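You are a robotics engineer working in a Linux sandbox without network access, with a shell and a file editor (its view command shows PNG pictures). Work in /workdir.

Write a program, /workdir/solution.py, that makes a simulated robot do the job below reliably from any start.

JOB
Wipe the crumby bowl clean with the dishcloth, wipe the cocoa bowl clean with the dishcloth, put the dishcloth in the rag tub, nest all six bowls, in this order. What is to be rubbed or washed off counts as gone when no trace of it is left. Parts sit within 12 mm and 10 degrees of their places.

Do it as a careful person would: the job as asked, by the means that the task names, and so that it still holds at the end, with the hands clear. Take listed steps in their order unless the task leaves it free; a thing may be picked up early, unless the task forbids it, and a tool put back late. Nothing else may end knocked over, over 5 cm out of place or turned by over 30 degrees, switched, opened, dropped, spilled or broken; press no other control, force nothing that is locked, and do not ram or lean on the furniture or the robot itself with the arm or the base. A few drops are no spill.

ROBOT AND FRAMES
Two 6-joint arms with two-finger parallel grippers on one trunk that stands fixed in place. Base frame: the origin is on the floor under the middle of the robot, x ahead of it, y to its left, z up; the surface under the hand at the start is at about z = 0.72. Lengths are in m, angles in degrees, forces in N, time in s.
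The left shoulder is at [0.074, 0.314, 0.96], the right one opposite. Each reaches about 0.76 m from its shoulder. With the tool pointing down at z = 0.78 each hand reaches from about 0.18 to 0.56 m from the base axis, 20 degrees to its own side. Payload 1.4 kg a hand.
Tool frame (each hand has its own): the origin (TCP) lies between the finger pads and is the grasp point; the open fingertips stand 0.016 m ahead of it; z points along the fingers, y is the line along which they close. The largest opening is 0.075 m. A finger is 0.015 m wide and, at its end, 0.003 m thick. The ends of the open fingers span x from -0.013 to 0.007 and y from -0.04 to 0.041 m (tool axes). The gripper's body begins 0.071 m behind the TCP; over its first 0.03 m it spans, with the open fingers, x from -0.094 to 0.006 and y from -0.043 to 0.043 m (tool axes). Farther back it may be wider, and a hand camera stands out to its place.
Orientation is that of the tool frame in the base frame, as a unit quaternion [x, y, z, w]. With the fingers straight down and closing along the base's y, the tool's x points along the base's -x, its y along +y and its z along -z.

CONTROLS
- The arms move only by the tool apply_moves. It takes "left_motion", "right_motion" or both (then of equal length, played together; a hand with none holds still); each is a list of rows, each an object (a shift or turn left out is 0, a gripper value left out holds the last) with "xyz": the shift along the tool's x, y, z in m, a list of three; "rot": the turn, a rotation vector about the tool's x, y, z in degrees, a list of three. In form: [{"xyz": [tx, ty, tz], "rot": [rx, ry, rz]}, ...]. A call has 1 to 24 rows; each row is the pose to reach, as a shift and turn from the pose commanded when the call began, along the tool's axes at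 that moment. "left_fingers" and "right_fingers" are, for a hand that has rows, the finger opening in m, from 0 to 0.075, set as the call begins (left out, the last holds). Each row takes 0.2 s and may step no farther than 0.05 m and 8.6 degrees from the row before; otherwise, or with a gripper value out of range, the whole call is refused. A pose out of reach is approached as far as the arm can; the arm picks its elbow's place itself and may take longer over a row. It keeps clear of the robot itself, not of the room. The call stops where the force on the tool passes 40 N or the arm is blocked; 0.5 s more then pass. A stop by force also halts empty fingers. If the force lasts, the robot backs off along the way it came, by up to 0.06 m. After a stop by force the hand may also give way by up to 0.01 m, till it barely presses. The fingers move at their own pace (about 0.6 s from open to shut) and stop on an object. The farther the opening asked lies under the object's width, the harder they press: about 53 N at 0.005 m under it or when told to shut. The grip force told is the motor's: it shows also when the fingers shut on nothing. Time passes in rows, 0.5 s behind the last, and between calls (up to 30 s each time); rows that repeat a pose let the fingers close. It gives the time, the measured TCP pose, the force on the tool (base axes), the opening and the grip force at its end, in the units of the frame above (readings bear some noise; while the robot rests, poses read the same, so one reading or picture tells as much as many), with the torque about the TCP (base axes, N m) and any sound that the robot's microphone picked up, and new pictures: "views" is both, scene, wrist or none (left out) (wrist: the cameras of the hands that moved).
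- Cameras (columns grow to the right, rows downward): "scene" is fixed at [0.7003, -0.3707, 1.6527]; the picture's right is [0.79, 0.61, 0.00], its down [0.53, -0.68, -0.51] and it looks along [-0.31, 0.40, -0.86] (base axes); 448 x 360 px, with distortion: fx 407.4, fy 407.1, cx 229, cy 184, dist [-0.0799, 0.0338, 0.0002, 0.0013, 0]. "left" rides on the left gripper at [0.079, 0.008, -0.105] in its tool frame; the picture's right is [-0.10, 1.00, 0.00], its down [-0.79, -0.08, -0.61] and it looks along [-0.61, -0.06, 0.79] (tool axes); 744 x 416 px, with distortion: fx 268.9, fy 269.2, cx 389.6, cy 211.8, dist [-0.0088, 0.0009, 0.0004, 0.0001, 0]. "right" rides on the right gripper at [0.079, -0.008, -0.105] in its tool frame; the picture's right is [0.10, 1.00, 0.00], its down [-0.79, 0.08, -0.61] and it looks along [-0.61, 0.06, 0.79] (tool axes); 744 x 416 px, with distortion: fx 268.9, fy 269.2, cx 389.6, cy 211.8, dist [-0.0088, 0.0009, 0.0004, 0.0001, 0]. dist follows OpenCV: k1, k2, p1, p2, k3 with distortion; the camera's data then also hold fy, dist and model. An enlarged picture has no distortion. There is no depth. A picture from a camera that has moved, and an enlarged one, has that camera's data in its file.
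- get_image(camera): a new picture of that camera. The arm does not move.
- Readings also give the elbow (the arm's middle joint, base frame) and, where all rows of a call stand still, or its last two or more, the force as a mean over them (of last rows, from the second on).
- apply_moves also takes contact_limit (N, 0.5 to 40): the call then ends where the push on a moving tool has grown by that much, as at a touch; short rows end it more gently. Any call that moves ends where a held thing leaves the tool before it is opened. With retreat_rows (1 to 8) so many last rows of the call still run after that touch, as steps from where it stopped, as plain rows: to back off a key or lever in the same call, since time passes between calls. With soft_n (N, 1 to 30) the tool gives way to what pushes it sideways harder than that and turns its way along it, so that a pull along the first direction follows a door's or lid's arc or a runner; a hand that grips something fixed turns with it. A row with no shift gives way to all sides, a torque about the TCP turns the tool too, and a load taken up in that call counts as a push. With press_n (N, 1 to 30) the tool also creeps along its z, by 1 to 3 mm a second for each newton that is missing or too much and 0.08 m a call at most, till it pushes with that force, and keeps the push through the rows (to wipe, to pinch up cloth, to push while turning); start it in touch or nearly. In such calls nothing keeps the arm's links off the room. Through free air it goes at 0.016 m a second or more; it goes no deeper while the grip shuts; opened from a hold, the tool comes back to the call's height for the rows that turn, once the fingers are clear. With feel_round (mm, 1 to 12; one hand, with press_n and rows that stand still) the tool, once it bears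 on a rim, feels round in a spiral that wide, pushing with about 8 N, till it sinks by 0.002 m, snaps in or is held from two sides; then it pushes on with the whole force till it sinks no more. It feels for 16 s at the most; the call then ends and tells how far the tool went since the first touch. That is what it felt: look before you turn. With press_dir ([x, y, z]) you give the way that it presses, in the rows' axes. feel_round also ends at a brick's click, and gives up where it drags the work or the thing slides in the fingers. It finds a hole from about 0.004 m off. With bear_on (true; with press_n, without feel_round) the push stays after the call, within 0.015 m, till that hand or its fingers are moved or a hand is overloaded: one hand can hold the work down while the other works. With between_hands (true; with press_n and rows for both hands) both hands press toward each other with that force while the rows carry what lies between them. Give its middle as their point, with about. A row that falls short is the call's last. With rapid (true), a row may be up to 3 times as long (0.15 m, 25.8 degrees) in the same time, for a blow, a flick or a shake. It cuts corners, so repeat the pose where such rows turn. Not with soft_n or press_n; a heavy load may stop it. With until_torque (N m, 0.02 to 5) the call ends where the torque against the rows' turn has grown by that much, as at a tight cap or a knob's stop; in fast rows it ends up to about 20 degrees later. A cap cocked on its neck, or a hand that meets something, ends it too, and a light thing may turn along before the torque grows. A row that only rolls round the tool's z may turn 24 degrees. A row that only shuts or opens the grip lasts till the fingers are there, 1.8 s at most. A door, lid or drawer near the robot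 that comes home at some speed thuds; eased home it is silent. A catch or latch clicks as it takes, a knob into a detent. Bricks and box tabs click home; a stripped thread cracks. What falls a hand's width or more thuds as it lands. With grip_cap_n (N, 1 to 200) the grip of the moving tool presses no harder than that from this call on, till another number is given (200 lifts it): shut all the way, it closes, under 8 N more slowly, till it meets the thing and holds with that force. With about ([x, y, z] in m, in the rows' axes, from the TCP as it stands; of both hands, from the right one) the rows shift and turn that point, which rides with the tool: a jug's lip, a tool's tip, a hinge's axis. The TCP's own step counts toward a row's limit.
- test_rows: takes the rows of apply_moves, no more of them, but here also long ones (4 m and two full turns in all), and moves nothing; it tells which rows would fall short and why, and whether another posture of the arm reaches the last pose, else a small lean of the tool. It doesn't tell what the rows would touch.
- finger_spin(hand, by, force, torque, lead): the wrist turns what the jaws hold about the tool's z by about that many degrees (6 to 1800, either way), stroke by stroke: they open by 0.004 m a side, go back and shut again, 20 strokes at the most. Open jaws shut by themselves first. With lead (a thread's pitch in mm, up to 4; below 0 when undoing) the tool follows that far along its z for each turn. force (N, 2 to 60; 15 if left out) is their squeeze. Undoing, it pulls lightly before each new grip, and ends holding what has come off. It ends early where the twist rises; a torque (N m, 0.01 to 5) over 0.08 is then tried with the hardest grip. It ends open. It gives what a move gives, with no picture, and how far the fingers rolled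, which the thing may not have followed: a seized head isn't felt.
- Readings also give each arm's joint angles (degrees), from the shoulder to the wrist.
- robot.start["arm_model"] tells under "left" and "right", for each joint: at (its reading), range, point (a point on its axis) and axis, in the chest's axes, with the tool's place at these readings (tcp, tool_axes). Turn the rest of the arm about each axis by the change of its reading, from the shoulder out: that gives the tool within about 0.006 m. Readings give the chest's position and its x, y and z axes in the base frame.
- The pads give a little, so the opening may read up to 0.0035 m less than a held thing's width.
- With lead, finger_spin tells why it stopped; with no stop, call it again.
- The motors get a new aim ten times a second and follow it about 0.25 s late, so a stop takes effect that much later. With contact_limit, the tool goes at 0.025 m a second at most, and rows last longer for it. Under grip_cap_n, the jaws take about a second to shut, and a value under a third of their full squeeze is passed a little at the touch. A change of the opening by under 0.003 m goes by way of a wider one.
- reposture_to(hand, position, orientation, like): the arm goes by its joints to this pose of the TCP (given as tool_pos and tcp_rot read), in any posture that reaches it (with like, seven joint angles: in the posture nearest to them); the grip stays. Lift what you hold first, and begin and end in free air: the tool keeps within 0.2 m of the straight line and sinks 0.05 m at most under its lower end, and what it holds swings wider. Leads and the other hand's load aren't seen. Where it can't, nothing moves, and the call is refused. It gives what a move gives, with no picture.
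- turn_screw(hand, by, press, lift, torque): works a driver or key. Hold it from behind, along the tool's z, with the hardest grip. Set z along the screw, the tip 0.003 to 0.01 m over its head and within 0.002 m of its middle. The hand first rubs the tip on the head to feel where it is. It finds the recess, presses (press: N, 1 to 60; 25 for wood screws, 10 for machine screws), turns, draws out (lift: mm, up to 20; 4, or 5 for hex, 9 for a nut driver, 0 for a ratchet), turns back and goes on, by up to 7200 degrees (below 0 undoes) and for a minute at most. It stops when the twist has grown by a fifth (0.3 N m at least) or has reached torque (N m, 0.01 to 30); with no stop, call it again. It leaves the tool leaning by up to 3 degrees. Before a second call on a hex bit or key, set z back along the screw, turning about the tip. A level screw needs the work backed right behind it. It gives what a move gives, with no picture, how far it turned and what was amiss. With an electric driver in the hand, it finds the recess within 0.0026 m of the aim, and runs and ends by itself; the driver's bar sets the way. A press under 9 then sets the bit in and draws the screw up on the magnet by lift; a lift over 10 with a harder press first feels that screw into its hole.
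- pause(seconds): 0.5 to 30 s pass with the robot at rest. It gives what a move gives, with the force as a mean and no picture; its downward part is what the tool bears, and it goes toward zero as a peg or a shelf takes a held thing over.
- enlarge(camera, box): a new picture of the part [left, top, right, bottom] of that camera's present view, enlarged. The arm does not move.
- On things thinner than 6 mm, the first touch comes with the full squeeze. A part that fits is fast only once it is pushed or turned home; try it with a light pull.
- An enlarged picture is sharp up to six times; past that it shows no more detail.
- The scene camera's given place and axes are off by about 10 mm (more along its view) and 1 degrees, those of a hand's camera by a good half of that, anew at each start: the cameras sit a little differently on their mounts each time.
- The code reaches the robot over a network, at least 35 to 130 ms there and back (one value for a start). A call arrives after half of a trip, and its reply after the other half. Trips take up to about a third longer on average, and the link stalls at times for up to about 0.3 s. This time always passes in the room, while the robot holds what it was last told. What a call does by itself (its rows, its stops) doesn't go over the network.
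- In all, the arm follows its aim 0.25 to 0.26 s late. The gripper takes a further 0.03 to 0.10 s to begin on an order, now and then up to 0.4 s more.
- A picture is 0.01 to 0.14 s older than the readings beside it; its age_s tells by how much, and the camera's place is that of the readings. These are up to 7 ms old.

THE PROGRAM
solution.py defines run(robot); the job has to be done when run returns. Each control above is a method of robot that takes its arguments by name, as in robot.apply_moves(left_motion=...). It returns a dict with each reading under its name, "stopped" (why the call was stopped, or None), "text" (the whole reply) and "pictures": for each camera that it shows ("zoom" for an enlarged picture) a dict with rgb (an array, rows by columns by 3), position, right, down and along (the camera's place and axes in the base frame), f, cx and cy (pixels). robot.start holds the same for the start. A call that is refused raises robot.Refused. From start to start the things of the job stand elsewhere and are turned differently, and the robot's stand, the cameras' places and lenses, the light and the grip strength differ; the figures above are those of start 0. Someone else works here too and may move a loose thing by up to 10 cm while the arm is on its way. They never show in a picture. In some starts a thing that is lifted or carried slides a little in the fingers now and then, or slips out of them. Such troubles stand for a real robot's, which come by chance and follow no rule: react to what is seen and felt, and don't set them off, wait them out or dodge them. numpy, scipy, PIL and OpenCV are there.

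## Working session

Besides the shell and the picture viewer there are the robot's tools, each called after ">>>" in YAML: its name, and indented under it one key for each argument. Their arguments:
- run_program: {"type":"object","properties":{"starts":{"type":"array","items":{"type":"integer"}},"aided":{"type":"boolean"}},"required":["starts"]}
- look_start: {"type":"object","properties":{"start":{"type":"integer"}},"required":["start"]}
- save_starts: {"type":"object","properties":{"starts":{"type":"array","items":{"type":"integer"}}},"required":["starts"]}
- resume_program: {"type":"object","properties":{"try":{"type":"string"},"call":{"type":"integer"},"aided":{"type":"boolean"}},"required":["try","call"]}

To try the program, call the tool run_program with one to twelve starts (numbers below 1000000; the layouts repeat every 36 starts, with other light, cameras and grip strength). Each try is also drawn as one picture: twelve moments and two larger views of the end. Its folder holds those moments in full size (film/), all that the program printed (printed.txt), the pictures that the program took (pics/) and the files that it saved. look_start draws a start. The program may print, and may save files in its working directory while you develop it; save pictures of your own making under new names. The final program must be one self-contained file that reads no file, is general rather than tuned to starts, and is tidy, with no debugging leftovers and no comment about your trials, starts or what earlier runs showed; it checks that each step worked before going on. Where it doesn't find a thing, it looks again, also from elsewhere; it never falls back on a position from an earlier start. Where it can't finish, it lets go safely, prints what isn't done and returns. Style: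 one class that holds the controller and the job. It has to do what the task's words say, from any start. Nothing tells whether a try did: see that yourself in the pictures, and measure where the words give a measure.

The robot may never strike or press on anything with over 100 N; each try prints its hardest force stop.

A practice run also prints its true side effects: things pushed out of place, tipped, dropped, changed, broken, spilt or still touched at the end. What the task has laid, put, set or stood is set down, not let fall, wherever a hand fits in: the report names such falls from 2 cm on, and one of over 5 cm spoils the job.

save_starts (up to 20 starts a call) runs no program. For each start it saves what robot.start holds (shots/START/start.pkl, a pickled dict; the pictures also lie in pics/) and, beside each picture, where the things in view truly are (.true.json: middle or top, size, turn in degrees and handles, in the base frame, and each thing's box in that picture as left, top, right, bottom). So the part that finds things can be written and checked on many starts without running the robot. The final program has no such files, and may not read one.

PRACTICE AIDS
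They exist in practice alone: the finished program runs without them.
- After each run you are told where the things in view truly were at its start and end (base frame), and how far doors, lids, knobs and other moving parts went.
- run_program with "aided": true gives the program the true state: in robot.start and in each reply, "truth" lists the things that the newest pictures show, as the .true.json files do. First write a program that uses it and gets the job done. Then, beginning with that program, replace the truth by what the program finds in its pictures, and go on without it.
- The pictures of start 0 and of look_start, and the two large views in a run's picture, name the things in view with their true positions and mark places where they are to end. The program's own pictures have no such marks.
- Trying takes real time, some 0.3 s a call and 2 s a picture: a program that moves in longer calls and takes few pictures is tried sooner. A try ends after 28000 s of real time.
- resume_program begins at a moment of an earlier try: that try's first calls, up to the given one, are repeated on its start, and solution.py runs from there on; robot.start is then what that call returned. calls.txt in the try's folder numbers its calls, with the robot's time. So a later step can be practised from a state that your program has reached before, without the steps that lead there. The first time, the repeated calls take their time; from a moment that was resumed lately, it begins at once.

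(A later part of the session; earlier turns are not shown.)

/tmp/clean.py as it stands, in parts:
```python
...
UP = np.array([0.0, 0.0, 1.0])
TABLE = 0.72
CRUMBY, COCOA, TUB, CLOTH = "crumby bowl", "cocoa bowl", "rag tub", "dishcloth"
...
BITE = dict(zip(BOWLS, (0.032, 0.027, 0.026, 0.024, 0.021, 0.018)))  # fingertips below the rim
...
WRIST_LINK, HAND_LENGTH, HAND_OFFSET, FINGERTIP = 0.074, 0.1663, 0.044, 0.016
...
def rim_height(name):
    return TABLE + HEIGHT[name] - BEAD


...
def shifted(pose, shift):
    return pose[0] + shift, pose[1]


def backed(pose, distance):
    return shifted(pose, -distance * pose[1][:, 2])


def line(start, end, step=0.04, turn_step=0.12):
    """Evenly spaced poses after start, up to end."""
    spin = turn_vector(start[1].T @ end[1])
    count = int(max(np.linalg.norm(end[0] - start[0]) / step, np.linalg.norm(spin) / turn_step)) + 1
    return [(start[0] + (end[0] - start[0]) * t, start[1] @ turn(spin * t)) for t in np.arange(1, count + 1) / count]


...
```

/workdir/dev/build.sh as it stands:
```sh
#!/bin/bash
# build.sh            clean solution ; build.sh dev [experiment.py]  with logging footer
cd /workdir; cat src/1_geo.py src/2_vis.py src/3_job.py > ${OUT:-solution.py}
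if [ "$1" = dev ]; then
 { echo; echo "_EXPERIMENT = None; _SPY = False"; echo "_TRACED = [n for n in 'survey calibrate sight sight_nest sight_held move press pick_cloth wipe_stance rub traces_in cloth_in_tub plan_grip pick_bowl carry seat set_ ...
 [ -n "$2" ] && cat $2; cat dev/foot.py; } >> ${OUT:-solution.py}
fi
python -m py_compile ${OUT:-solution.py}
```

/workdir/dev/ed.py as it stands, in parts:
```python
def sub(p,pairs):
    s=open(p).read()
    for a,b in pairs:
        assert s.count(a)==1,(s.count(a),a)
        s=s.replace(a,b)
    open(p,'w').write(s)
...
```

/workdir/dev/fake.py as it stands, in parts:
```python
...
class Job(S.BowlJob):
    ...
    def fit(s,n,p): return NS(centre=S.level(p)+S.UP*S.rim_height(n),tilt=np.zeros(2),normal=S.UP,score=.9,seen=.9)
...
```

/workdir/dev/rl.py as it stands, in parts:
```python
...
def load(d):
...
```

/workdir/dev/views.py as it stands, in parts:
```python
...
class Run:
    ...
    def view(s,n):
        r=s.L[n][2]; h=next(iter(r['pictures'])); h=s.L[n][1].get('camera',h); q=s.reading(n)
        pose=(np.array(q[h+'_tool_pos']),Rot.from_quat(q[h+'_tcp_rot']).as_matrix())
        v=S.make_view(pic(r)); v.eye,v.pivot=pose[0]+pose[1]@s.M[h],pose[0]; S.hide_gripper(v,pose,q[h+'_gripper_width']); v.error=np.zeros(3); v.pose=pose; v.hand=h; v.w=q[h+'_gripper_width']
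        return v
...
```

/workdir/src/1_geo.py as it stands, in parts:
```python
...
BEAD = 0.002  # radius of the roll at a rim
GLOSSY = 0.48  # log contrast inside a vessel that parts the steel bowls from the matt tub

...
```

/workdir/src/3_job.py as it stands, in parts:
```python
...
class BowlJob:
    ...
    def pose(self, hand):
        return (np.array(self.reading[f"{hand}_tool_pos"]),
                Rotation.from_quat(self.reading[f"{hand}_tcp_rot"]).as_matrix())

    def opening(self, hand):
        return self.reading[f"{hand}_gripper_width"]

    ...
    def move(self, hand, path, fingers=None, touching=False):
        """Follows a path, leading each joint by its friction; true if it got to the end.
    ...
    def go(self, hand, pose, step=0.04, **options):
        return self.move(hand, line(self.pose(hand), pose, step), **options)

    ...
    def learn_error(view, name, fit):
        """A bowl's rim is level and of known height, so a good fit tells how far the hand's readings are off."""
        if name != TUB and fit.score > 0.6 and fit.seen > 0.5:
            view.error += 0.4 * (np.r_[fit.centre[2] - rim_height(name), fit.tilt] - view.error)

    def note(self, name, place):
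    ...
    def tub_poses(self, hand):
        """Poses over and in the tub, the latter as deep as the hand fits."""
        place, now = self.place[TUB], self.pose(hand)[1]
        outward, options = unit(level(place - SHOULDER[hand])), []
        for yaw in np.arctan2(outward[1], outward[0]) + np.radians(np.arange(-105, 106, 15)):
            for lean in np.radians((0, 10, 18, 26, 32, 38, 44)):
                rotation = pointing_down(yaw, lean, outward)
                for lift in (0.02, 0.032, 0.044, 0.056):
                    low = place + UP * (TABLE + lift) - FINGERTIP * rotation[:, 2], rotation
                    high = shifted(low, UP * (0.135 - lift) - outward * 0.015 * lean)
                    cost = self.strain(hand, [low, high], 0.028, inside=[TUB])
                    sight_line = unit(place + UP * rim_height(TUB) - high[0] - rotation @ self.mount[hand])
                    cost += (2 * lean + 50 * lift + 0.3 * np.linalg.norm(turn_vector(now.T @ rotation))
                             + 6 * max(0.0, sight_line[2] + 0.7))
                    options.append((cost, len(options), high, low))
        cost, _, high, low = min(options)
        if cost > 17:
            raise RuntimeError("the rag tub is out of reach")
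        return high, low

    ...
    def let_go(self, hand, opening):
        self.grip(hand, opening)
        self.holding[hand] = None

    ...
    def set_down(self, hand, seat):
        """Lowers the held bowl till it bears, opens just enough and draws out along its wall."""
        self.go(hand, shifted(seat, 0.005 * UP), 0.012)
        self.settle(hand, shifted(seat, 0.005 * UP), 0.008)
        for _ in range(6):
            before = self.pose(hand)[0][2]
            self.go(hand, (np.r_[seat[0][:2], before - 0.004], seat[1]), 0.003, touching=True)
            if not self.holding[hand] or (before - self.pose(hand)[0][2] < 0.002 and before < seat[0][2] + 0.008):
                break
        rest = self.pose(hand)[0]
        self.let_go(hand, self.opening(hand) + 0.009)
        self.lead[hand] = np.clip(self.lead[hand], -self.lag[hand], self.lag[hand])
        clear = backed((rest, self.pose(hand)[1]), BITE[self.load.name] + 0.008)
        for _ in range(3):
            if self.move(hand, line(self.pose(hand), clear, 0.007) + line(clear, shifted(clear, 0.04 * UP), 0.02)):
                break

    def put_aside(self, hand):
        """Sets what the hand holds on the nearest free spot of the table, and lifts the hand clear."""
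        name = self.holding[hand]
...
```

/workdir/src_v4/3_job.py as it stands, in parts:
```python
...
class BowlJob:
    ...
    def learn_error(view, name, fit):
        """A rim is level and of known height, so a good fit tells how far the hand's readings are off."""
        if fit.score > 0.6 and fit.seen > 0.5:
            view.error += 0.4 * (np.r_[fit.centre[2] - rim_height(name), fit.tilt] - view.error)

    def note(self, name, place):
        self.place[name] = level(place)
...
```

```bash
cd /workdir && export OMP_NUM_THREADS=1 && PYTHONPATH=dev python - <<'E'
from ed import *
sub(J,[('''        """A bowl's rim is level and of known height, so a good fit tells how far the hand's readings are off."""
        if name != TUB and fit.score > 0.6 and fit.seen > 0.5:
            view.error += 0.4 * (np.r_[fit.centre[2] - rim_height(name), fit.tilt] - view.error)
''','''        """A rim is level and of known height, so a good fit tells how far the hand's readings are off."""
        if fit.score > 0.6 and fit.seen > 0.5:
            rise = fit.centre[2] - rim_height(name) - TUB_LIP * (name == TUB)
            view.error += 0.4 * (np.r_[rise, fit.tilt] - view.error)
'''),
('''                    low = place + UP * (TABLE + lift) - FINGERTIP * rotation[:, 2], rotation
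                    high = shifted(low, UP * (0.135 - lift) - outward * 0.015 * lean)
''','''                    low = place + UP * (TABLE + lift) - FINGERTIP * rotation[:, 2] - outward * 0.006 * lean, rotation
                    high = shifted(low, UP * (0.135 - lift) - outward * 0.009 * lean)
'''),
('''        rest = self.pose(hand)[0]
        self.let_go(hand, self.opening(hand) + 0.009)
        self.lead[hand] = np.clip(self.lead[hand], -self.lag[hand], self.lag[hand])
        clear = backed((rest, self.pose(hand)[1]), BITE[self.load.name] + 0.008)
        for _ in range(3):
            if self.move(hand, line(self.pose(hand), clear, 0.007) + line(clear, shifted(clear, 0.04 * UP), 0.02)):
                break
''','''        rest = self.pose(hand)[0]
        self.let_go(hand, self.opening(hand) + 0.009)
        self.lead[hand] = np.clip(self.lead[hand], -self.lag[hand], self.lag[hand])
        loose = rest + 0.006 * UP, self.pose(hand)[1]
        self.go(hand, backed(loose, 0.003), 0.004)
        begun, clear = backed(loose, 0.011), backed(loose, BITE[self.load.name] + 0.004)
        way_out = line(begun, clear, 0.007) + line(clear, shifted(clear, 0.04 * UP), 0.02)
        if not self.move(hand, line(self.pose(hand), begun, 0.007) + way_out):
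            self.go(hand, way_out[-1], 0.02)
''')])
sub(G,[("GLOSSY = 0.48","TUB_LIP = 0.005  # the tub's flat rim fits this much higher than a rolled one\nGLOSSY = 0.48")])
E
grep -n "is learn_error\|learn_error" src/3_job.py; python dev/fake.py 1 2 9 27 7 8 | cut -c1-220; dev/build.sh dev dev/x_nest.py
```

```text
265:            self.learn_error(view, name, fit)
286:    def learn_error(view, name, fit):
326:            self.learn_error(view, name, best)
345:                self.learn_error(view, CRUMBY, fit)
1 cpu8 t276/48 n176 p66 free3.4  gap27  w14 Lr w0 Lr tub44/0.020 r19 r19 r29 n l29 n l25 n l21 n r19 n 
2 cpu8 t266/48 n173 p66 free3.4  gap27  w14 Lr w0 Lr tub44/0.020 l29 r19 l29 r19 r29 n l29 n l45 n l21 n r19 n 
9 cpu7 t261/48 n171 p66 free5.3  gap31  w20 Lr w0 Lr tub44/0.020 l19 l19 r29 n l29 n l25 n l21 n l19 n 
27 cpu17 t318/48 n213 p78 free5.7  gap35  l29 larg->[0.41 0.34] l19 tiny->[0.57 0.28] l30 crum->[0.47 0.12] w20 Lr w0 Lr tub44/0.020 l29 l19 l29 l19 r29 n l29 n l25 n l21 n l19 n 
7 cpu14 t330/48 n216 p78 free6.0  gap29  l29 larg->[0.4  0.39] l19 tiny->[0.56 0.33] r30 crum->[0.42 0.16] w20 Lr w0 Lr tub44/0.020 l29 l29 r29 n l29 n l25 n l21 n l19 n 
8 cpu17 t313/48 n211 p78 free6.0  gap45  l29 larg->[0.56 0.32] l19 tiny->[0.39 0.26] l30 crum->[0.49 0.1 ] w20 Lr w0 Lr tub44/0.020 l29 l19 l29 l19 r29 n l29 n l45 n l21 n l19 n 
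```

>>> run_program:
  starts: [81,73,92,74]
  aided: true

```text
start 81: the program ran to its end; ended at 250 s after 184 calls; force stops 0; side effects: none; picture: runs/018_start81/film.png
truly, at the start (base frame, m): dishcloth middle [0.415, -0.398, 0.725]; crumby bowl middle [0.563, -0.01, 0.75], turned -90.0 degrees; cocoa bowl middle [0.429, -0.219, 0.747], turned -91.0 degrees; rag tub top [0.71, -0.314, 0.724], turned -85.0 degrees; prep bowl middle [0.419, 0.203, 0.745], turned -100.0 degrees; prep bowl middle [0.652, 0.218, 0.743], turned 5.0 degrees; prep bowl middle [0.478, 0.397, 0.74], turned 115.0 degrees; prep bowl middle [0.372, 0.021, 0.738], turned -85.0 degrees; empty tray trolley middle [0.6, 0.82, 0.937], turned 0.0 degrees
truly, at the end (base frame, m): dishcloth middle [0.415, -0.398, 0.725]; crumby bowl middle [0.563, -0.01, 0.75], turned -90.0 degrees; cocoa bowl middle [0.559, -0.006, 0.749], turned -90.0 degrees; rag tub top [0.71, -0.314, 0.724], turned -85.0 degrees; prep bowl middle [0.562, -0.007, 0.749], turned -118.0 degrees; prep bowl middle [0.559, -0.007, 0.749], turned 9.0 degrees; prep bowl middle [0.561, -0.012, 0.749], turned 66.0 degrees; prep bowl middle [0.565, -0.009, 0.749], turned -91.0 degrees

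start 73: the program ran to its end; ended at 263 s after 186 calls; force stops 0; side effects: none; picture: runs/018_start73/film.png
truly, at the start (base frame, m): dishcloth middle [0.415, -0.398, 0.725]; crumby bowl middle [0.563, -0.01, 0.75], turned -90.0 degrees; cocoa bowl middle [0.423, -0.229, 0.747], turned -86.0 degrees; rag tub top [0.745, -0.249, 0.724], turned -127.0 degrees; prep bowl middle [0.398, 0.196, 0.745], turned -93.0 degrees; prep bowl middle [0.603, 0.244, 0.743], turned 166.0 degrees; prep bowl middle [0.388, 0.411, 0.74], turned 35.0 degrees; prep bowl middle [0.367, -0.025, 0.738], turned -70.0 degrees
truly, at the end (base frame, m): dishcloth middle [0.415, -0.398, 0.725]; crumby bowl middle [0.562, -0.01, 0.75], turned -89.0 degrees; cocoa bowl middle [0.566, -0.005, 0.749], turned -90.0 degrees; rag tub top [0.745, -0.249, 0.724], turned -127.0 degrees; prep bowl middle [0.567, -0.009, 0.749], turned -91.0 degrees; prep bowl middle [0.562, -0.01, 0.749], turned 163.0 degrees; prep bowl middle [0.564, -0.01, 0.749], turned 2.0 degrees; prep bowl middle [0.562, -0.012, 0.749], turned -89.0 degrees
truly, parts that move: pastry box lid flap turns from 90 (shut) to 0 (open) degrees: 0 at the start, 0 to 0 on the way, 0 at the end

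start 92: the program ran to its end; ended at 235 s after 171 calls; force stops 0; side effects: none; picture: runs/018_start92/film.png
truly, at the start (base frame, m): dishcloth middle [0.315, -0.398, 0.725]; crumby bowl middle [0.463, -0.01, 0.75], turned -90.0 degrees; cocoa bowl middle [0.319, -0.231, 0.747], turned -92.0 degrees; rag tub top [0.554, -0.258, 0.724], turned -124.0 degrees; prep bowl middle [0.317, 0.185, 0.745], turned -93.0 degrees; prep bowl middle [0.683, 0.168, 0.743], turned 120.0 degrees; prep bowl middle [0.431, 0.372, 0.74], turned -28.0 degrees; prep bowl middle [0.259, -0.049, 0.738], turned -84.0 degrees; rag tub middle [0.554, -0.258, 0.758], turned -124.0 degrees; empty tray trolley middle [0.5, 0.82, 0.937], turned 0.0 degrees
truly, at the end (base frame, m): dishcloth middle [0.315, -0.398, 0.725]; crumby bowl middle [0.464, -0.009, 0.75], turned -89.0 degrees; cocoa bowl middle [0.465, -0.006, 0.749], turned -121.0 degrees; rag tub top [0.554, -0.258, 0.724], turned -124.0 degrees; prep bowl middle [0.461, -0.009, 0.749], turned -92.0 degrees; prep bowl middle [0.463, -0.011, 0.749], turned 114.0 degrees; prep bowl middle [0.464, -0.013, 0.749], turned -58.0 degrees; prep bowl middle [0.463, -0.008, 0.749], turned -113.0 degrees; rag tub middle [0.554, -0.258, 0.758], turned -124.0 degrees
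truly, parts that move: pastry box lid flap turns from 90 (shut) to 0 (open) degrees: 0 at the start, 0 to 0 on the way, 0 at the end; pastry box left lid wing turns from 90 (shut) to 0 (open) degrees: 0 at the start, 0 to 0 on the way, 0 at the end

start 74: the program ran to its end; ended at 308 s after 228 calls; force stops 0; side effects: none; picture: runs/018_start74/film.png
truly, at the start (base frame, m): dishcloth middle [0.415, -0.398, 0.725]; crumby bowl middle [0.563, -0.01, 0.75], turned -90.0 degrees; cocoa bowl middle [0.421, -0.231, 0.747], turned -93.0 degrees; rag tub top [0.736, -0.295, 0.724], turned -72.0 degrees; prep bowl middle [0.445, 0.186, 0.745], turned -93.0 degrees; prep bowl middle [0.8, 0.214, 0.743], turned -128.0 degrees; prep bowl middle [0.442, 0.38, 0.74], turned -35.0 degrees; prep bowl middle [0.379, 0.024, 0.738], turned -81.0 degrees
truly, at the end (base frame, m): dishcloth middle [0.415, -0.398, 0.725]; crumby bowl middle [0.565, -0.009, 0.75], turned -90.0 degrees; cocoa bowl middle [0.559, -0.008, 0.749], turned -75.0 degrees; rag tub top [0.736, -0.295, 0.724], turned -72.0 degrees; prep bowl middle [0.56, -0.006, 0.749], turned -120.0 degrees; prep bowl middle [0.559, -0.007, 0.749], turned -132.0 degrees; prep bowl middle [0.556, -0.008, 0.749], turned -79.0 degrees; prep bowl middle [0.56, -0.006, 0.749], turned -75.0 degrees
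```

```bash
cd /workdir && export OMP_NUM_THREADS=1; R=$(ls runs | grep "^018_"); for s in $R; do echo == $s; grep "nudge\|!!\|SOUND\|transfer.*False\|put_aside\|search\|relocate\|read_nest.*False" runs/$s/dbg.txt | cut -c1-170; done; python dev/t_push.py $R; python dev/t_drag.py $R
```

```text
== 018_start73
109-116 t174 nudge medium prep bowl -> None TRUE [0.562, -0.01] [4, 5, -1]t0 [7, 1, -1]t0 [6, -1, -1]t0
177-183 t255 nudge tiny prep bowl -> None TRUE [0.562, -0.01] [4, 5, -1]t0 [5, 1, -1]t0 [0, 0, -1]t0 [2, 0, -1]t0 [0, -2, -1]t0
== 018_start74
109-116 t170 nudge large prep bowl -> None TRUE [0.565, -0.009] [-6, 1, -1]t0 [-5, 1, -1]t0
177-183 t251 transfer tiny prep bowl -> False 
216-225 t303 nudge tiny prep bowl -> None TRUE [0.565, -0.009] [-6, 1, -1]t0 [-5, 3, -1]t0 [-6, 2, -1]t0 [-9, 1, -1]t0 [-5, 3, -1]t0
== 018_start81
49-57 t102 nudge cocoa bowl -> None TRUE [0.563, -0.01] [0, 4, -1]t0
== 018_start92
106-111 t164 transfer small prep bowl -> False 
prev: before rel after dv | new: rel after v | tilt rel, after, z
cocoa bowl
[[ 0.   0.   0.   0.  -7.  -6.4  0.1  0.   0.  -1. ]
 [ 0.   0.   0.   0.  -5.  -1.  -1.   1.   0.   1. ]
 [ 0.   0.   0.   0.  -7.  -7.   0.   1.   0.   0. ]
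 [ 0.   0.   0.   0.  -4.5 -4.5  2.1  0.   0.   0. ]]
 mean [ 0.   0.   0.   0.  -5.9 -4.7  0.3  0.5  0.   0. ] 
 std  [0.  0.  0.  0.  1.1 2.3 1.1 0.5 0.  0.7] 
 max  [0.  0.  0.  0.  7.  7.  2.1 1.  0.  1. ]
large prep bowl
[[-1.   0.4  0.4 -0.1 -4.5 -4.5 -5.4  0.   0.  -1. ]
 [-1.1  1.8  5.8 -0.9  0.2  3.2  8.6  4.   2.   5. ]
 [-0.1  0.9  3.9 -0.1 -3.1 -1.1 -3.   1.   0.   1. ]
 [ 2.9  3.   3.   3.  -1.  -1.   0.   1.   0.   1. ]]
 mean [ 0.2  1.5  3.3  0.5 -2.1 -0.9  0.1  1.5  0.5  1.5] 
 std  [1.6 1.  2.  1.5 1.8 2.7 5.3 1.5 0.9 2.2] 
 max  [2.9 3.  5.8 3.  4.5 4.5 8.6 4.  2.  5. ]
medium prep bowl
[[ -6.2  -6.2  -6.2   0.  -10.4  -9.5  -0.3   1.    0.    0. ]
 [  5.    3.    5.2  -2.   -1.    1.1  -1.9   1.    0.    1. ]
 [ -0.2   0.7   1.7   0.5  -3.4  -1.5   1.7   1.    0.    0. ]
 [ -0.3   0.    2.9  -0.2  -5.1  -2.2   0.4   0.    0.   -1. ]]
 mean [-0.4 -0.6  0.9 -0.4 -5.  -3.  -0.   0.8  0.   0. ] 
 std  [4.  3.4 4.3 0.9 3.5 3.9 1.3 0.4 0.  0.7] 
 max  [ 6.2  6.2  6.2  2.  10.4  9.5  1.9  1.   0.   1. ]
small prep bowl
[[-6.  -5.1  0.  -0.7 -7.9 -2.8 -3.1  0.   0.   0. ]
 [ 0.9  1.9  5.9 -0.3 -3.   0.9 -1.1  0.   0.  -1. ]
 [-1.4  2.4  4.6 -3.8 -2.3  0.7 -2.9  0.   0.  -1. ]
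 [-1.6  0.3  3.2 -1.6 -3.5 -1.6  1.6  0.   0.   1. ]]
 mean [-2.  -0.1  3.4 -1.6 -4.2 -0.7 -1.4  0.   0.  -0.2] 
 std  [2.5 3.  2.2 1.4 2.2 1.6 1.9 0.  0.  0.8] 
 max  [6.  5.1 5.9 3.8 7.9 2.8 3.1 0.  0.  1. ]
tiny prep bowl
[[-4.2 -2.9 -2.9  2.9 -7.2 -7.2  5.5  0.   0.  -1. ]
 [ 0.6  1.9  9.5 -1.8 -2.2  7.3 -3.4  2.   0.   2. ]
 [-2.3 -0.8  2.8  1.6 -5.6 -2.   0.9  2.   0.   0. ]
 [ 1.   4.   4.  -2.  -1.  -1.  -1.   1.   0.   0. ]]
 mean [-1.2  0.6  3.4  0.2 -4.  -0.7  0.5  1.2  0.   0.2] 
 std  [2.2 2.6 4.4 2.1 2.5 5.2 3.3 0.8 0.  1.1] 
 max  [4.2 4.  9.5 2.9 7.2 7.3 5.5 2.  0.  2. ]
run k drag | err u,z | jump u,z | dist az free lean | joints
[[  74.    5.    9.    2.   -3.    0.    0.  554.  167.   33.   32.   36.   50.   88.   11.   -3.  -85.]
 [  73.    4.    5.    3.   -2.    0.    0.  554. -149.    6.   23.  -43.   73.   38.   55.   18.   51.]
 [  74.    1.    4.   -4.    5.    0.    0.  510.  145.   48.   30.   44.   50.   85.   21.  -18.  -50.]
 [  74.    4.    4.    1.   -3.    0.    0.  556. -143.   32.   27.  -41.   57.   72.   26.   10.   65.]
 [  81.    5.    4.    4.   -4.    0.    0.  553. -158.   12.   17.   22.   69.   49.   49.   10.   69.]
 [  74.    2.    3.    3.   -4.    0.    0.  541. -136.   52.   33.  -42.   50.   88.   10.    7.   62.]
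 [  81.    4.    3.   -3.    0.    0.    0.  548. -159.   29.   23.  -40.   58.   68.   32.    8.   66.]
 [  92.    3.    3.   -1.   -0.    0.    0.  455. -155.   51.   27.  -49.   40.  105.   11.   13.   56.]
 [  74.    3.    2.   -2.    2.    0.    0.  544. -149.   47.   32.  -42.   51.   84.   14.   11.   66.]
 [  81.    2.    2.   -0.   -4.    0.    0.  533. -143.   34.   29.  -45.   57.   73.   27.   18.   48.]
 [  81.    3.    2.    0.    1.    0.    0.  538. -160.   30.   26.  -30.   50.   88.   17.    4.  -88.]
 [  92.    4.    2.   -2.   -1.    0.    0.  482. -119.   44.   28.  -52.   51.   82.   29.   22.   25.]
 [  73.    3.    1.    1.    0.    0.    0.  541. -167.   30.   25.  -28.   51.   85.   19.    1.  -88.]
 [  73.    1.    1.   -0.    0.    0.    0.  500. -169.   50.   28.   20.   46.   96.   13.   11.   68.]
 [  92.    2.    0.    1.    1.    0.    0.  469.  122.   44.   31.  -19.   52.   82.   32.  -28.  -22.]
 [  73.    5.    0.    0.    4.    0.    0.  550. -165.   32.   22.   35.   55.   75.   29.   -3.  -86.]
 [  92.    1.    0.    2.    0.    0.    0.  423. -149.   58.   25.   19.   40.  107.   15.   18.   53.]
 [  81.    1.    0.   -2.    4.    0.    0.  514.  146.   22.   26.   44.   62.   61.   43.  -22.  -34.]
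 [  73.    2.    0.    0.    2.    0.    0.  524.  168.   48.   27.  -24.   50.   88.   15.   -7.  -70.]
 [  92.    5.    0.    0.   -1.    0.    0.  477. -122.   16.   18.   24.   66.   54.   58.   18.   25.]]
```

```bash
cd /workdir && dev/build.sh dev
```

```text
(no output)
```

>>> run_program:
  starts: [108,111,112,113,114,119,120,121,122,124,126,127]
  aided: true

```text
start 108: the program ran to its end; ended at 298 s after 211 calls; force stops 0; side effects: none; picture: runs/019_start108/film.png
truly, at the start (base frame, m): dishcloth middle [0.315, -0.248, 0.725]; crumby bowl middle [0.463, 0.14, 0.75], turned -90.0 degrees; cocoa bowl middle [0.32, -0.067, 0.747], turned -93.0 degrees; rag tub top [0.597, -0.177, 0.724], turned -101.0 degrees; prep bowl middle [0.33, 0.384, 0.745], turned -85.0 degrees; prep bowl middle [0.529, 0.393, 0.743], turned -55.0 degrees; prep bowl middle [0.281, 0.559, 0.74], turned 157.0 degrees; prep bowl middle [0.293, 0.167, 0.738], turned -86.0 degrees; rag tub middle [0.597, -0.177, 0.758], turned -101.0 degrees
truly, at the end (base frame, m): dishcloth middle [0.598, -0.177, 0.737]; crumby bowl middle [0.465, 0.139, 0.75], turned -86.0 degrees; cocoa bowl middle [0.462, 0.141, 0.749], turned -106.0 degrees; rag tub top [0.597, -0.177, 0.724], turned -101.0 degrees; prep bowl middle [0.465, 0.14, 0.749], turned -86.0 degrees; prep bowl middle [0.463, 0.137, 0.749], turned -49.0 degrees; prep bowl middle [0.465, 0.142, 0.749], turned 125.0 degrees; prep bowl middle [0.463, 0.138, 0.749], turned -82.0 degrees; pastry box lid flap middle [0.42, -0.541, 0.721], turned to 0.0 degrees (shut 90.0, open 0.0); pastry box left lid wing middle [0.329, -0.634, 0.721], turned to 0.0 degrees (shut 90.0, open 0.0)
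truly, parts that move: pastry box lid flap turns from 90 (shut) to 0 (open) degrees: 0 at the start, 0 to 0 on the way, 0 at the end; pastry box lid turns from 90 (shut) to 0 (open) degrees: 0 at the start, 0 to 0 on the way, 0 at the end; pastry box right lid wing turns from 90 (shut) to 0 (open) degrees: 0 at the start, 0 to 0 on the way, 0 at the end; pastry box left lid wing turns from 90 (shut) to 0 (open) degrees: 0 at the start, 0 to 0 on the way, 0 at the end
All steps are done.

start 111: the program ran to its end; ended at 300 s after 198 calls; force stops 0; side effects: none; picture: runs/019_start111/film.png
truly, at the start (base frame, m): dishcloth middle [0.365, -0.398, 0.725]; crumby bowl middle [0.513, -0.01, 0.75], turned -90.0 degrees; cocoa bowl middle [0.367, -0.231, 0.747], turned -87.0 degrees; rag tub top [0.645, -0.308, 0.724], turned -117.0 degrees; prep bowl middle [0.38, 0.186, 0.745], turned -91.0 degrees; prep bowl middle [0.56, 0.25, 0.743], turned 97.0 degrees; prep bowl middle [0.35, 0.376, 0.74], turned -39.0 degrees; prep bowl middle [0.337, 0.002, 0.738], turned -89.0 degrees; rag tub middle [0.645, -0.308, 0.758], turned -117.0 degrees
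truly, at the end (base frame, m): dishcloth middle [0.642, -0.305, 0.735]; crumby bowl middle [0.527, -0.024, 0.75], turned -75.0 degrees; cocoa bowl middle [0.525, -0.023, 0.749], turned -88.0 degrees; rag tub top [0.645, -0.308, 0.724], turned -117.0 degrees; prep bowl middle [0.525, -0.025, 0.749], turned -110.0 degrees; prep bowl middle [0.525, -0.028, 0.749], turned 99.0 degrees; prep bowl middle [0.529, -0.03, 0.749], turned -92.0 degrees; prep bowl middle [0.532, -0.026, 0.749], turned -88.0 degrees
truly, parts that move: pastry box lid flap turns from 90 (shut) to 0 (open) degrees: 0 at the start, 0 to 0 on the way, 0 at the end; pastry box left lid wing turns from 90 (shut) to 0 (open) degrees: 0 at the start, 0 to 0 on the way, 0 at the end; pastry box lid turns from 90 (shut) to 0 (open) degrees: 0 at the start, 0 to 0 on the way, 0 at the end; pastry box right lid wing turns from 90 (shut) to 0 (open) degrees: 0 at the start, 0 to 0 on the way, 0 at the end
All steps are done.

start 112: the program ran to its end; ended at 337 s after 212 calls; force stops 0; side effects: none; picture: runs/019_start112/film.png
truly, at the start (base frame, m): dishcloth middle [0.365, -0.298, 0.725]; crumby bowl middle [0.513, 0.09, 0.75], turned -90.0 degrees; cocoa bowl middle [0.37, -0.112, 0.747], turned -90.0 degrees; rag tub top [0.612, -0.201, 0.724], turned -82.0 degrees; prep bowl middle [0.37, 0.28, 0.745], turned -90.0 degrees; prep bowl middle [0.69, 0.321, 0.743], turned 24.0 degrees; prep bowl middle [0.343, 0.469, 0.74], turned -154.0 degrees; prep bowl middle [0.329, 0.049, 0.738], turned -98.0 degrees; rag tub middle [0.612, -0.201, 0.758], turned -82.0 degrees
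truly, at the end (base frame, m): dishcloth middle [0.614, -0.202, 0.736]; crumby bowl middle [0.522, 0.066, 0.75], turned -68.0 degrees; cocoa bowl middle [0.52, 0.07, 0.749], turned -95.0 degrees; rag tub top [0.612, -0.201, 0.724], turned -82.0 degrees; prep bowl middle [0.521, 0.07, 0.749], turned -125.0 degrees; prep bowl middle [0.521, 0.065, 0.749], turned 19.0 degrees; prep bowl middle [0.524, 0.066, 0.749], turned 162.0 degrees; prep bowl middle [0.527, 0.062, 0.749], turned -97.0 degrees
truly, parts that move: pastry box lid flap turns from 90 (shut) to 0 (open) degrees: 0 at the start, 0 to 0 on the way, 0 at the end; pastry box left lid wing turns from 90 (shut) to 0 (open) degrees: 0 at the start, 0 to 0 on the way, 0 at the end; pastry box lid turns from 90 (shut) to 0 (open) degrees: 0 at the start, 0 to 0 on the way, 0 at the end; pastry box right lid wing turns from 90 (shut) to 0 (open) degrees: 0 at the start, 0 to 0 on the way, 0 at the end
All steps are done.

start 113: the program ran to its end; ended at 290 s after 197 calls; force stops 0; side effects: none; picture: runs/019_start113/film.png
truly, at the start (base frame, m): dishcloth middle [0.315, -0.298, 0.725]; crumby bowl middle [0.463, 0.09, 0.75], turned -90.0 degrees; cocoa bowl middle [0.332, -0.11, 0.747], turned -90.0 degrees; rag tub top [0.532, -0.199, 0.724], turned -105.0 degrees; prep bowl middle [0.318, 0.326, 0.745], turned -74.0 degrees; prep bowl middle [0.515, 0.347, 0.743], turned 177.0 degrees; prep bowl middle [0.37, 0.507, 0.74], turned -101.0 degrees; prep bowl middle [0.294, 0.092, 0.738], turned -90.0 degrees; rag tub middle [0.532, -0.199, 0.758], turned -105.0 degrees; empty tray trolley middle [0.5, 0.92, 0.937], turned 0.0 degrees
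truly, at the end (base frame, m): dishcloth middle [0.533, -0.2, 0.738]; crumby bowl middle [0.464, 0.088, 0.75], turned -90.0 degrees; cocoa bowl middle [0.468, 0.089, 0.749], turned -98.0 degrees; rag tub top [0.532, -0.199, 0.724], turned -105.0 degrees; prep bowl middle [0.466, 0.088, 0.749], turned -152.0 degrees; prep bowl middle [0.464, 0.086, 0.749], turned -178.0 degrees; prep bowl middle [0.466, 0.088, 0.749], turned -95.0 degrees; prep bowl middle [0.467, 0.084, 0.749], turned -93.0 degrees; rag tub middle [0.532, -0.199, 0.758], turned -105.0 degrees; pastry box lid flap middle [0.42, -0.591, 0.721], turned to 0.0 degrees (shut 90.0, open 0.0)
truly, parts that move: pastry box lid flap turns from 90 (shut) to 0 (open) degrees: 0 at the start, 0 to 0 on the way, 0 at the end; pastry box left lid wing turns from 90 (shut) to 0 (open) degrees: 0 at the start, 0 to 0 on the way, 0 at the end; pastry box lid turns from 90 (shut) to 0 (open) degrees: 0 at the start, 0 to 0 on the way, 0 at the end; pastry box right lid wing turns from 90 (shut) to 0 (open) degrees: 0 at the start, 0 to 0 on the way, 0 at the end
All steps are done.

start 114: the program ran to its end; ended at 311 s after 202 calls; force stops 0; side effects: none; picture: runs/019_start114/film.png
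truly, at the start (base frame, m): dishcloth middle [0.365, -0.348, 0.725]; crumby bowl middle [0.513, 0.04, 0.75], turned -90.0 degrees; cocoa bowl middle [0.372, -0.183, 0.747], turned -85.0 degrees; rag tub top [0.65, -0.193, 0.724], turned -102.0 degrees; prep bowl middle [0.382, 0.239, 0.745], turned -87.0 degrees; prep bowl middle [0.651, 0.276, 0.743], turned 54.0 degrees; prep bowl middle [0.329, 0.443, 0.74], turned -16.0 degrees; prep bowl middle [0.318, -0.008, 0.738], turned -94.0 degrees; rag tub middle [0.65, -0.193, 0.758], turned -102.0 degrees
truly, at the end (base frame, m): dishcloth middle [0.647, -0.191, 0.735]; crumby bowl middle [0.517, 0.006, 0.75], turned -86.0 degrees; cocoa bowl middle [0.517, 0.007, 0.749], turned -84.0 degrees; rag tub top [0.65, -0.193, 0.724], turned -102.0 degrees; prep bowl middle [0.516, 0.009, 0.749], turned -103.0 degrees; prep bowl middle [0.513, 0.008, 0.749], turned 23.0 degrees; prep bowl middle [0.519, 0.008, 0.749], turned -91.0 degrees; prep bowl middle [0.519, 0.004, 0.749], turned -74.0 degrees
truly, parts that move: pastry box lid flap turns from 90 (shut) to 0 (open) degrees: 0 at the start, 0 to 0 on the way, 0 at the end; pastry box lid turns from 90 (shut) to 0 (open) degrees: 0 at the start, 0 to 0 on the way, 0 at the end; pastry box right lid wing turns from 90 (shut) to 0 (open) degrees: 0 at the start, 0 to 0 on the way, 0 at the end; pastry box left lid wing turns from 90 (shut) to 0 (open) degrees: 0 at the start, 0 to 0 on the way, 0 at the end
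All steps are done.

start 119: the program ran to its end; ended at 319 s after 207 calls; force stops 0; side effects: none; picture: runs/019_start119/film.png
truly, at the start (base frame, m): dishcloth middle [0.315, -0.398, 0.725]; crumby bowl middle [0.463, -0.01, 0.75], turned -90.0 degrees; cocoa bowl middle [0.327, -0.219, 0.747], turned -92.0 degrees; rag tub top [0.569, -0.31, 0.724], turned -84.0 degrees; prep bowl middle [0.316, 0.186, 0.745], turned -94.0 degrees; prep bowl middle [0.549, 0.194, 0.743], turned -173.0 degrees; prep bowl middle [0.329, 0.375, 0.74], turned -50.0 degrees; prep bowl middle [0.288, -0.02, 0.738], turned -89.0 degrees; rag tub middle [0.569, -0.31, 0.758], turned -84.0 degrees
truly, at the end (base frame, m): dishcloth middle [0.57, -0.308, 0.737]; crumby bowl middle [0.484, -0.027, 0.75], turned -89.0 degrees; cocoa bowl middle [0.484, -0.024, 0.749], turned -92.0 degrees; rag tub top [0.569, -0.31, 0.724], turned -84.0 degrees; prep bowl middle [0.482, -0.025, 0.749], turned -32.0 degrees; prep bowl middle [0.479, -0.026, 0.749], turned -173.0 degrees; prep bowl middle [0.484, -0.026, 0.749], turned -127.0 degrees; prep bowl middle [0.483, -0.023, 0.749], turned -69.0 degrees; rag tub middle [0.569, -0.31, 0.758], turned -84.0 degrees
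truly, parts that move: pastry box lid flap turns from 90 (shut) to 0 (open) degrees: 0 at the start, 0 to 0 on the way, 0 at the end; pastry box left lid wing turns from 90 (shut) to 0 (open) degrees: 0 at the start, 0 to 0 on the way, 0 at the end; pastry box lid turns from 90 (shut) to 0 (open) degrees: 0 at the start, 0 to 0 on the way, 0 at the end; pastry box right lid wing turns from 90 (shut) to 0 (open) degrees: 0 at the start, 0 to 0 on the way, 0 at the end
All steps are done.

start 120: the program ran to its end; ended at 354 s after 230 calls; force stops 0; side effects: none; picture: runs/019_start120/film.png
truly, at the start (base frame, m): dishcloth middle [0.315, -0.298, 0.725]; crumby bowl middle [0.463, 0.09, 0.75], turned -90.0 degrees; cocoa bowl middle [0.324, -0.126, 0.747], turned -93.0 degrees; rag tub top [0.578, -0.209, 0.724], turned -112.0 degrees; prep bowl middle [0.392, 0.293, 0.745], turned -84.0 degrees; prep bowl middle [0.673, 0.264, 0.743], turned 13.0 degrees; prep bowl middle [0.383, 0.479, 0.74], turned 60.0 degrees; prep bowl middle [0.27, 0.068, 0.738], turned -103.0 degrees; rag tub middle [0.578, -0.209, 0.758], turned -112.0 degrees; empty tray trolley middle [0.5, 0.92, 0.937], turned 0.0 degrees
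truly, at the end (base frame, m): dishcloth middle [0.58, -0.207, 0.735]; crumby bowl middle [0.485, 0.038, 0.75], turned -72.0 degrees; cocoa bowl middle [0.488, 0.039, 0.749], turned -124.0 degrees; rag tub top [0.578, -0.209, 0.724], turned -112.0 degrees; prep bowl middle [0.484, 0.037, 0.749], turned -78.0 degrees; prep bowl middle [0.48, 0.038, 0.749], turned 12.0 degrees; prep bowl middle [0.483, 0.04, 0.749], turned 57.0 degrees; prep bowl middle [0.485, 0.036, 0.749], turned -62.0 degrees; pastry box lid flap middle [0.42, -0.591, 0.721], turned to 0.0 degrees (shut 90.0, open 0.0); rag tub middle [0.578, -0.209, 0.758], turned -112.0 degrees
truly, parts that move: pastry box lid flap turns from 90 (shut) to 0 (open) degrees: 0 at the start, 0 to 0 on the way, 0 at the end; pastry box left lid wing turns from 90 (shut) to 0 (open) degrees: 0 at the start, 0 to 0 on the way, 0 at the end; pastry box lid turns from 90 (shut) to 0 (open) degrees: 0 at the start, 0 to 0 on the way, 0 at the end; pastry box right lid wing turns from 90 (shut) to 0 (open) degrees: 0 at the start, 0 to 0 on the way, 0 at the end
All steps are done.

start 121: the program ran to its end; ended at 353 s after 228 calls; force stops 0; side effects: none; picture: runs/019_start121/film.png
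truly, at the start (base frame, m): dishcloth middle [0.415, -0.398, 0.725]; crumby bowl middle [0.563, -0.01, 0.75], turned -90.0 degrees; cocoa bowl middle [0.429, -0.235, 0.747], turned -90.0 degrees; rag tub top [0.677, -0.32, 0.724], turned -65.0 degrees; prep bowl middle [0.42, 0.18, 0.745], turned -90.0 degrees; prep bowl middle [0.68, 0.344, 0.743], turned -82.0 degrees; prep bowl middle [0.453, 0.354, 0.74], turned 35.0 degrees; prep bowl middle [0.371, -0.051, 0.738], turned -94.0 degrees; rag tub middle [0.677, -0.32, 0.758], turned -65.0 degrees
truly, at the end (base frame, m): dishcloth middle [0.644, -0.343, 0.737]; crumby bowl middle [0.564, -0.009, 0.75], turned -88.0 degrees; cocoa bowl middle [0.566, -0.006, 0.749], turned -98.0 degrees; rag tub top [0.644, -0.345, 0.724], turned -89.0 degrees; prep bowl middle [0.562, -0.007, 0.749], turned -88.0 degrees; prep bowl middle [0.56, -0.006, 0.749], turned -97.0 degrees; prep bowl middle [0.56, -0.009, 0.749], turned -11.0 degrees; prep bowl middle [0.564, -0.007, 0.749], turned -115.0 degrees
truly, parts that move: pastry box lid flap turns from 90 (shut) to 0 (open) degrees: 0 at the start, 0 to 0 on the way, 0 at the end; pastry box left lid wing turns from 90 (shut) to 0 (open) degrees: 0 at the start, 0 to 0 on the way, 0 at the end; pastry box lid turns from 90 (shut) to 0 (open) degrees: 0 at the start, 0 to 0 on the way, 0 at the end; pastry box right lid wing turns from 90 (shut) to 0 (open) degrees: 0 at the start, 0 to 0 on the way, 0 at the end
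All steps are done.

start 122: the program ran to its end; ended at 295 s after 201 calls; force stops 0; side effects: none; picture: runs/019_start122/film.png
truly, at the start (base frame, m): dishcloth middle [0.315, -0.348, 0.725]; crumby bowl middle [0.463, 0.04, 0.75], turned -90.0 degrees; cocoa bowl middle [0.323, -0.174, 0.747], turned -92.0 degrees; rag tub top [0.543, -0.196, 0.724], turned -116.0 degrees; prep bowl middle [0.348, 0.246, 0.745], turned -96.0 degrees; prep bowl middle [0.637, 0.266, 0.743], turned 172.0 degrees; prep bowl middle [0.449, 0.426, 0.74], turned -24.0 degrees; prep bowl middle [0.278, 0.031, 0.738], turned -71.0 degrees; rag tub middle [0.543, -0.196, 0.758], turned -116.0 degrees
truly, at the end (base frame, m): dishcloth middle [0.542, -0.195, 0.736]; crumby bowl middle [0.488, 0.043, 0.75], turned -91.0 degrees; cocoa bowl middle [0.493, 0.044, 0.749], turned -48.0 degrees; prep bowl middle [0.493, 0.044, 0.749], turned -94.0 degrees; prep bowl middle [0.49, 0.042, 0.749], turned 142.0 degrees; prep bowl middle [0.492, 0.045, 0.749], turned -53.0 degrees; prep bowl middle [0.493, 0.041, 0.749], turned -37.0 degrees; rag tub middle [0.543, -0.196, 0.758], turned -116.0 degrees
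truly, parts that move: pastry box lid flap turns from 90 (shut) to 0 (open) degrees: 0 at the start, 0 to 0 on the way, 0 at the end; pastry box left lid wing turns from 90 (shut) to 0 (open) degrees: 0 at the start, 0 to 0 on the way, 0 at the end; pastry box lid turns from 90 (shut) to 0 (open) degrees: 0 at the start, 0 to 0 on the way, 0 at the end; pastry box right lid wing turns from 90 (shut) to 0 (open) degrees: 0 at the start, 0 to 0 on the way, 0 at the end
All steps are done.

start 124: the program ran to its end; ended at 334 s after 213 calls; force stops 0; side effects: none; picture: runs/019_start124/film.png
truly, at the start (base frame, m): dishcloth middle [0.315, -0.348, 0.725]; crumby bowl middle [0.463, 0.04, 0.75], turned -90.0 degrees; cocoa bowl middle [0.329, -0.173, 0.747], turned -89.0 degrees; rag tub top [0.567, -0.241, 0.724], turned -82.0 degrees; prep bowl middle [0.338, 0.242, 0.745], turned -94.0 degrees; prep bowl middle [0.614, 0.302, 0.743], turned 117.0 degrees; prep bowl middle [0.301, 0.428, 0.74], turned 99.0 degrees; prep bowl middle [0.28, 0.057, 0.738], turned -68.0 degrees; rag tub middle [0.567, -0.241, 0.758], turned -82.0 degrees
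truly, at the end (base frame, m): dishcloth middle [0.566, -0.239, 0.735]; crumby bowl middle [0.474, 0.031, 0.75], turned -83.0 degrees; cocoa bowl middle [0.474, 0.032, 0.749], turned -91.0 degrees; rag tub top [0.567, -0.241, 0.724], turned -82.0 degrees; prep bowl middle [0.477, 0.031, 0.749], turned -171.0 degrees; prep bowl middle [0.472, 0.034, 0.749], turned 124.0 degrees; prep bowl middle [0.472, 0.039, 0.749], turned 29.0 degrees; prep bowl middle [0.47, 0.037, 0.749], turned -51.0 degrees; rag tub middle [0.567, -0.241, 0.758], turned -82.0 degrees
truly, parts that move: pastry box lid flap turns from 90 (shut) to 0 (open) degrees: 0 at the start, 0 to 0 on the way, 0 at the end; pastry box left lid wing turns from 90 (shut) to 0 (open) degrees: 0 at the start, 0 to 0 on the way, 0 at the end; pastry box lid turns from 90 (shut) to 0 (open) degrees: 0 at the start, 0 to 0 on the way, 0 at the end; pastry box right lid wing turns from 90 (shut) to 0 (open) degrees: 0 at the start, 0 to 0 on the way, 0 at the end
All steps are done.

start 126: the program ran to its end; ended at 324 s after 203 calls; force stops 0; side effects: none; picture: runs/019_start126/film.png
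truly, at the start (base frame, m): dishcloth middle [0.365, -0.348, 0.725]; crumby bowl middle [0.513, 0.04, 0.75], turned -90.0 degrees; cocoa bowl middle [0.376, -0.181, 0.747], turned -92.0 degrees; rag tub top [0.633, -0.264, 0.724], turned -51.0 degrees; prep bowl middle [0.368, 0.252, 0.745], turned -88.0 degrees; prep bowl middle [0.74, 0.214, 0.743], turned 147.0 degrees; prep bowl middle [0.559, 0.406, 0.74], turned -162.0 degrees; prep bowl middle [0.322, 0.025, 0.738], turned -104.0 degrees; rag tub middle [0.633, -0.264, 0.758], turned -51.0 degrees
truly, at the end (base frame, m): dishcloth middle [0.634, -0.261, 0.736]; crumby bowl middle [0.52, 0.028, 0.75], turned -75.0 degrees; cocoa bowl middle [0.519, 0.032, 0.749], turned -97.0 degrees; rag tub top [0.633, -0.264, 0.724], turned -51.0 degrees; prep bowl middle [0.518, 0.029, 0.749], turned -107.0 degrees; prep bowl middle [0.518, 0.026, 0.749], turned 118.0 degrees; prep bowl middle [0.52, 0.03, 0.749], turned 154.0 degrees; prep bowl middle [0.519, 0.028, 0.749], turned -99.0 degrees
truly, parts that move: pastry box lid flap turns from 90 (shut) to 0 (open) degrees: 0 at the start, 0 to 0 on the way, 0 at the end; pastry box left lid wing turns from 90 (shut) to 0 (open) degrees: 0 at the start, 0 to 0 on the way, 0 at the end; pastry box lid turns from 90 (shut) to 0 (open) degrees: 0 at the start, 0 to 0 on the way, 0 at the end; pastry box right lid wing turns from 90 (shut) to 0 (open) degrees: 0 at the start, 0 to 0 on the way, 0 at the end
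All steps are done.

start 127: the program ran to its end; ended at 351 s after 236 calls; force stops 0; side effects: none; picture: runs/019_start127/film.png
truly, at the start (base frame, m): dishcloth middle [0.315, -0.398, 0.725]; crumby bowl middle [0.463, -0.01, 0.75], turned -90.0 degrees; cocoa bowl middle [0.332, -0.21, 0.747], turned -90.0 degrees; rag tub top [0.588, -0.331, 0.724], turned -128.0 degrees; prep bowl middle [0.306, 0.199, 0.745], turned -91.0 degrees; prep bowl middle [0.574, 0.288, 0.743], turned 162.0 degrees; prep bowl middle [0.307, 0.371, 0.74], turned -10.0 degrees; prep bowl middle [0.289, -0.031, 0.738], turned -80.0 degrees; rag tub middle [0.588, -0.331, 0.758], turned -128.0 degrees
truly, at the end (base frame, m): dishcloth middle [0.589, -0.329, 0.737]; crumby bowl middle [0.502, 0.008, 0.75], turned -90.0 degrees; cocoa bowl middle [0.501, 0.009, 0.749], turned -89.0 degrees; rag tub top [0.588, -0.331, 0.724], turned -128.0 degrees; prep bowl middle [0.498, 0.005, 0.749], turned -62.0 degrees; prep bowl middle [0.499, 0.002, 0.749], turned 152.0 degrees; prep bowl middle [0.504, 0.003, 0.749], turned -107.0 degrees; prep bowl middle [0.506, 0.007, 0.749], turned -116.0 degrees; rag tub middle [0.588, -0.331, 0.758], turned -128.0 degrees
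truly, parts that move: pastry box lid flap turns from 90 (shut) to 0 (open) degrees: 0 at the start, 0 to 0 on the way, 0 at the end; pastry box lid turns from 90 (shut) to 0 (open) degrees: 0 at the start, 0 to 0 on the way, 0 at the end; pastry box left lid wing turns from 90 (shut) to 0 (open) degrees: 0 at the start, 0 to 0 on the way, 0 at the end; pastry box right lid wing turns from 90 (shut) to 0 (open) degrees: 0 at the start, 0 to 0 on the way, 0 at the end
All steps are done.
```

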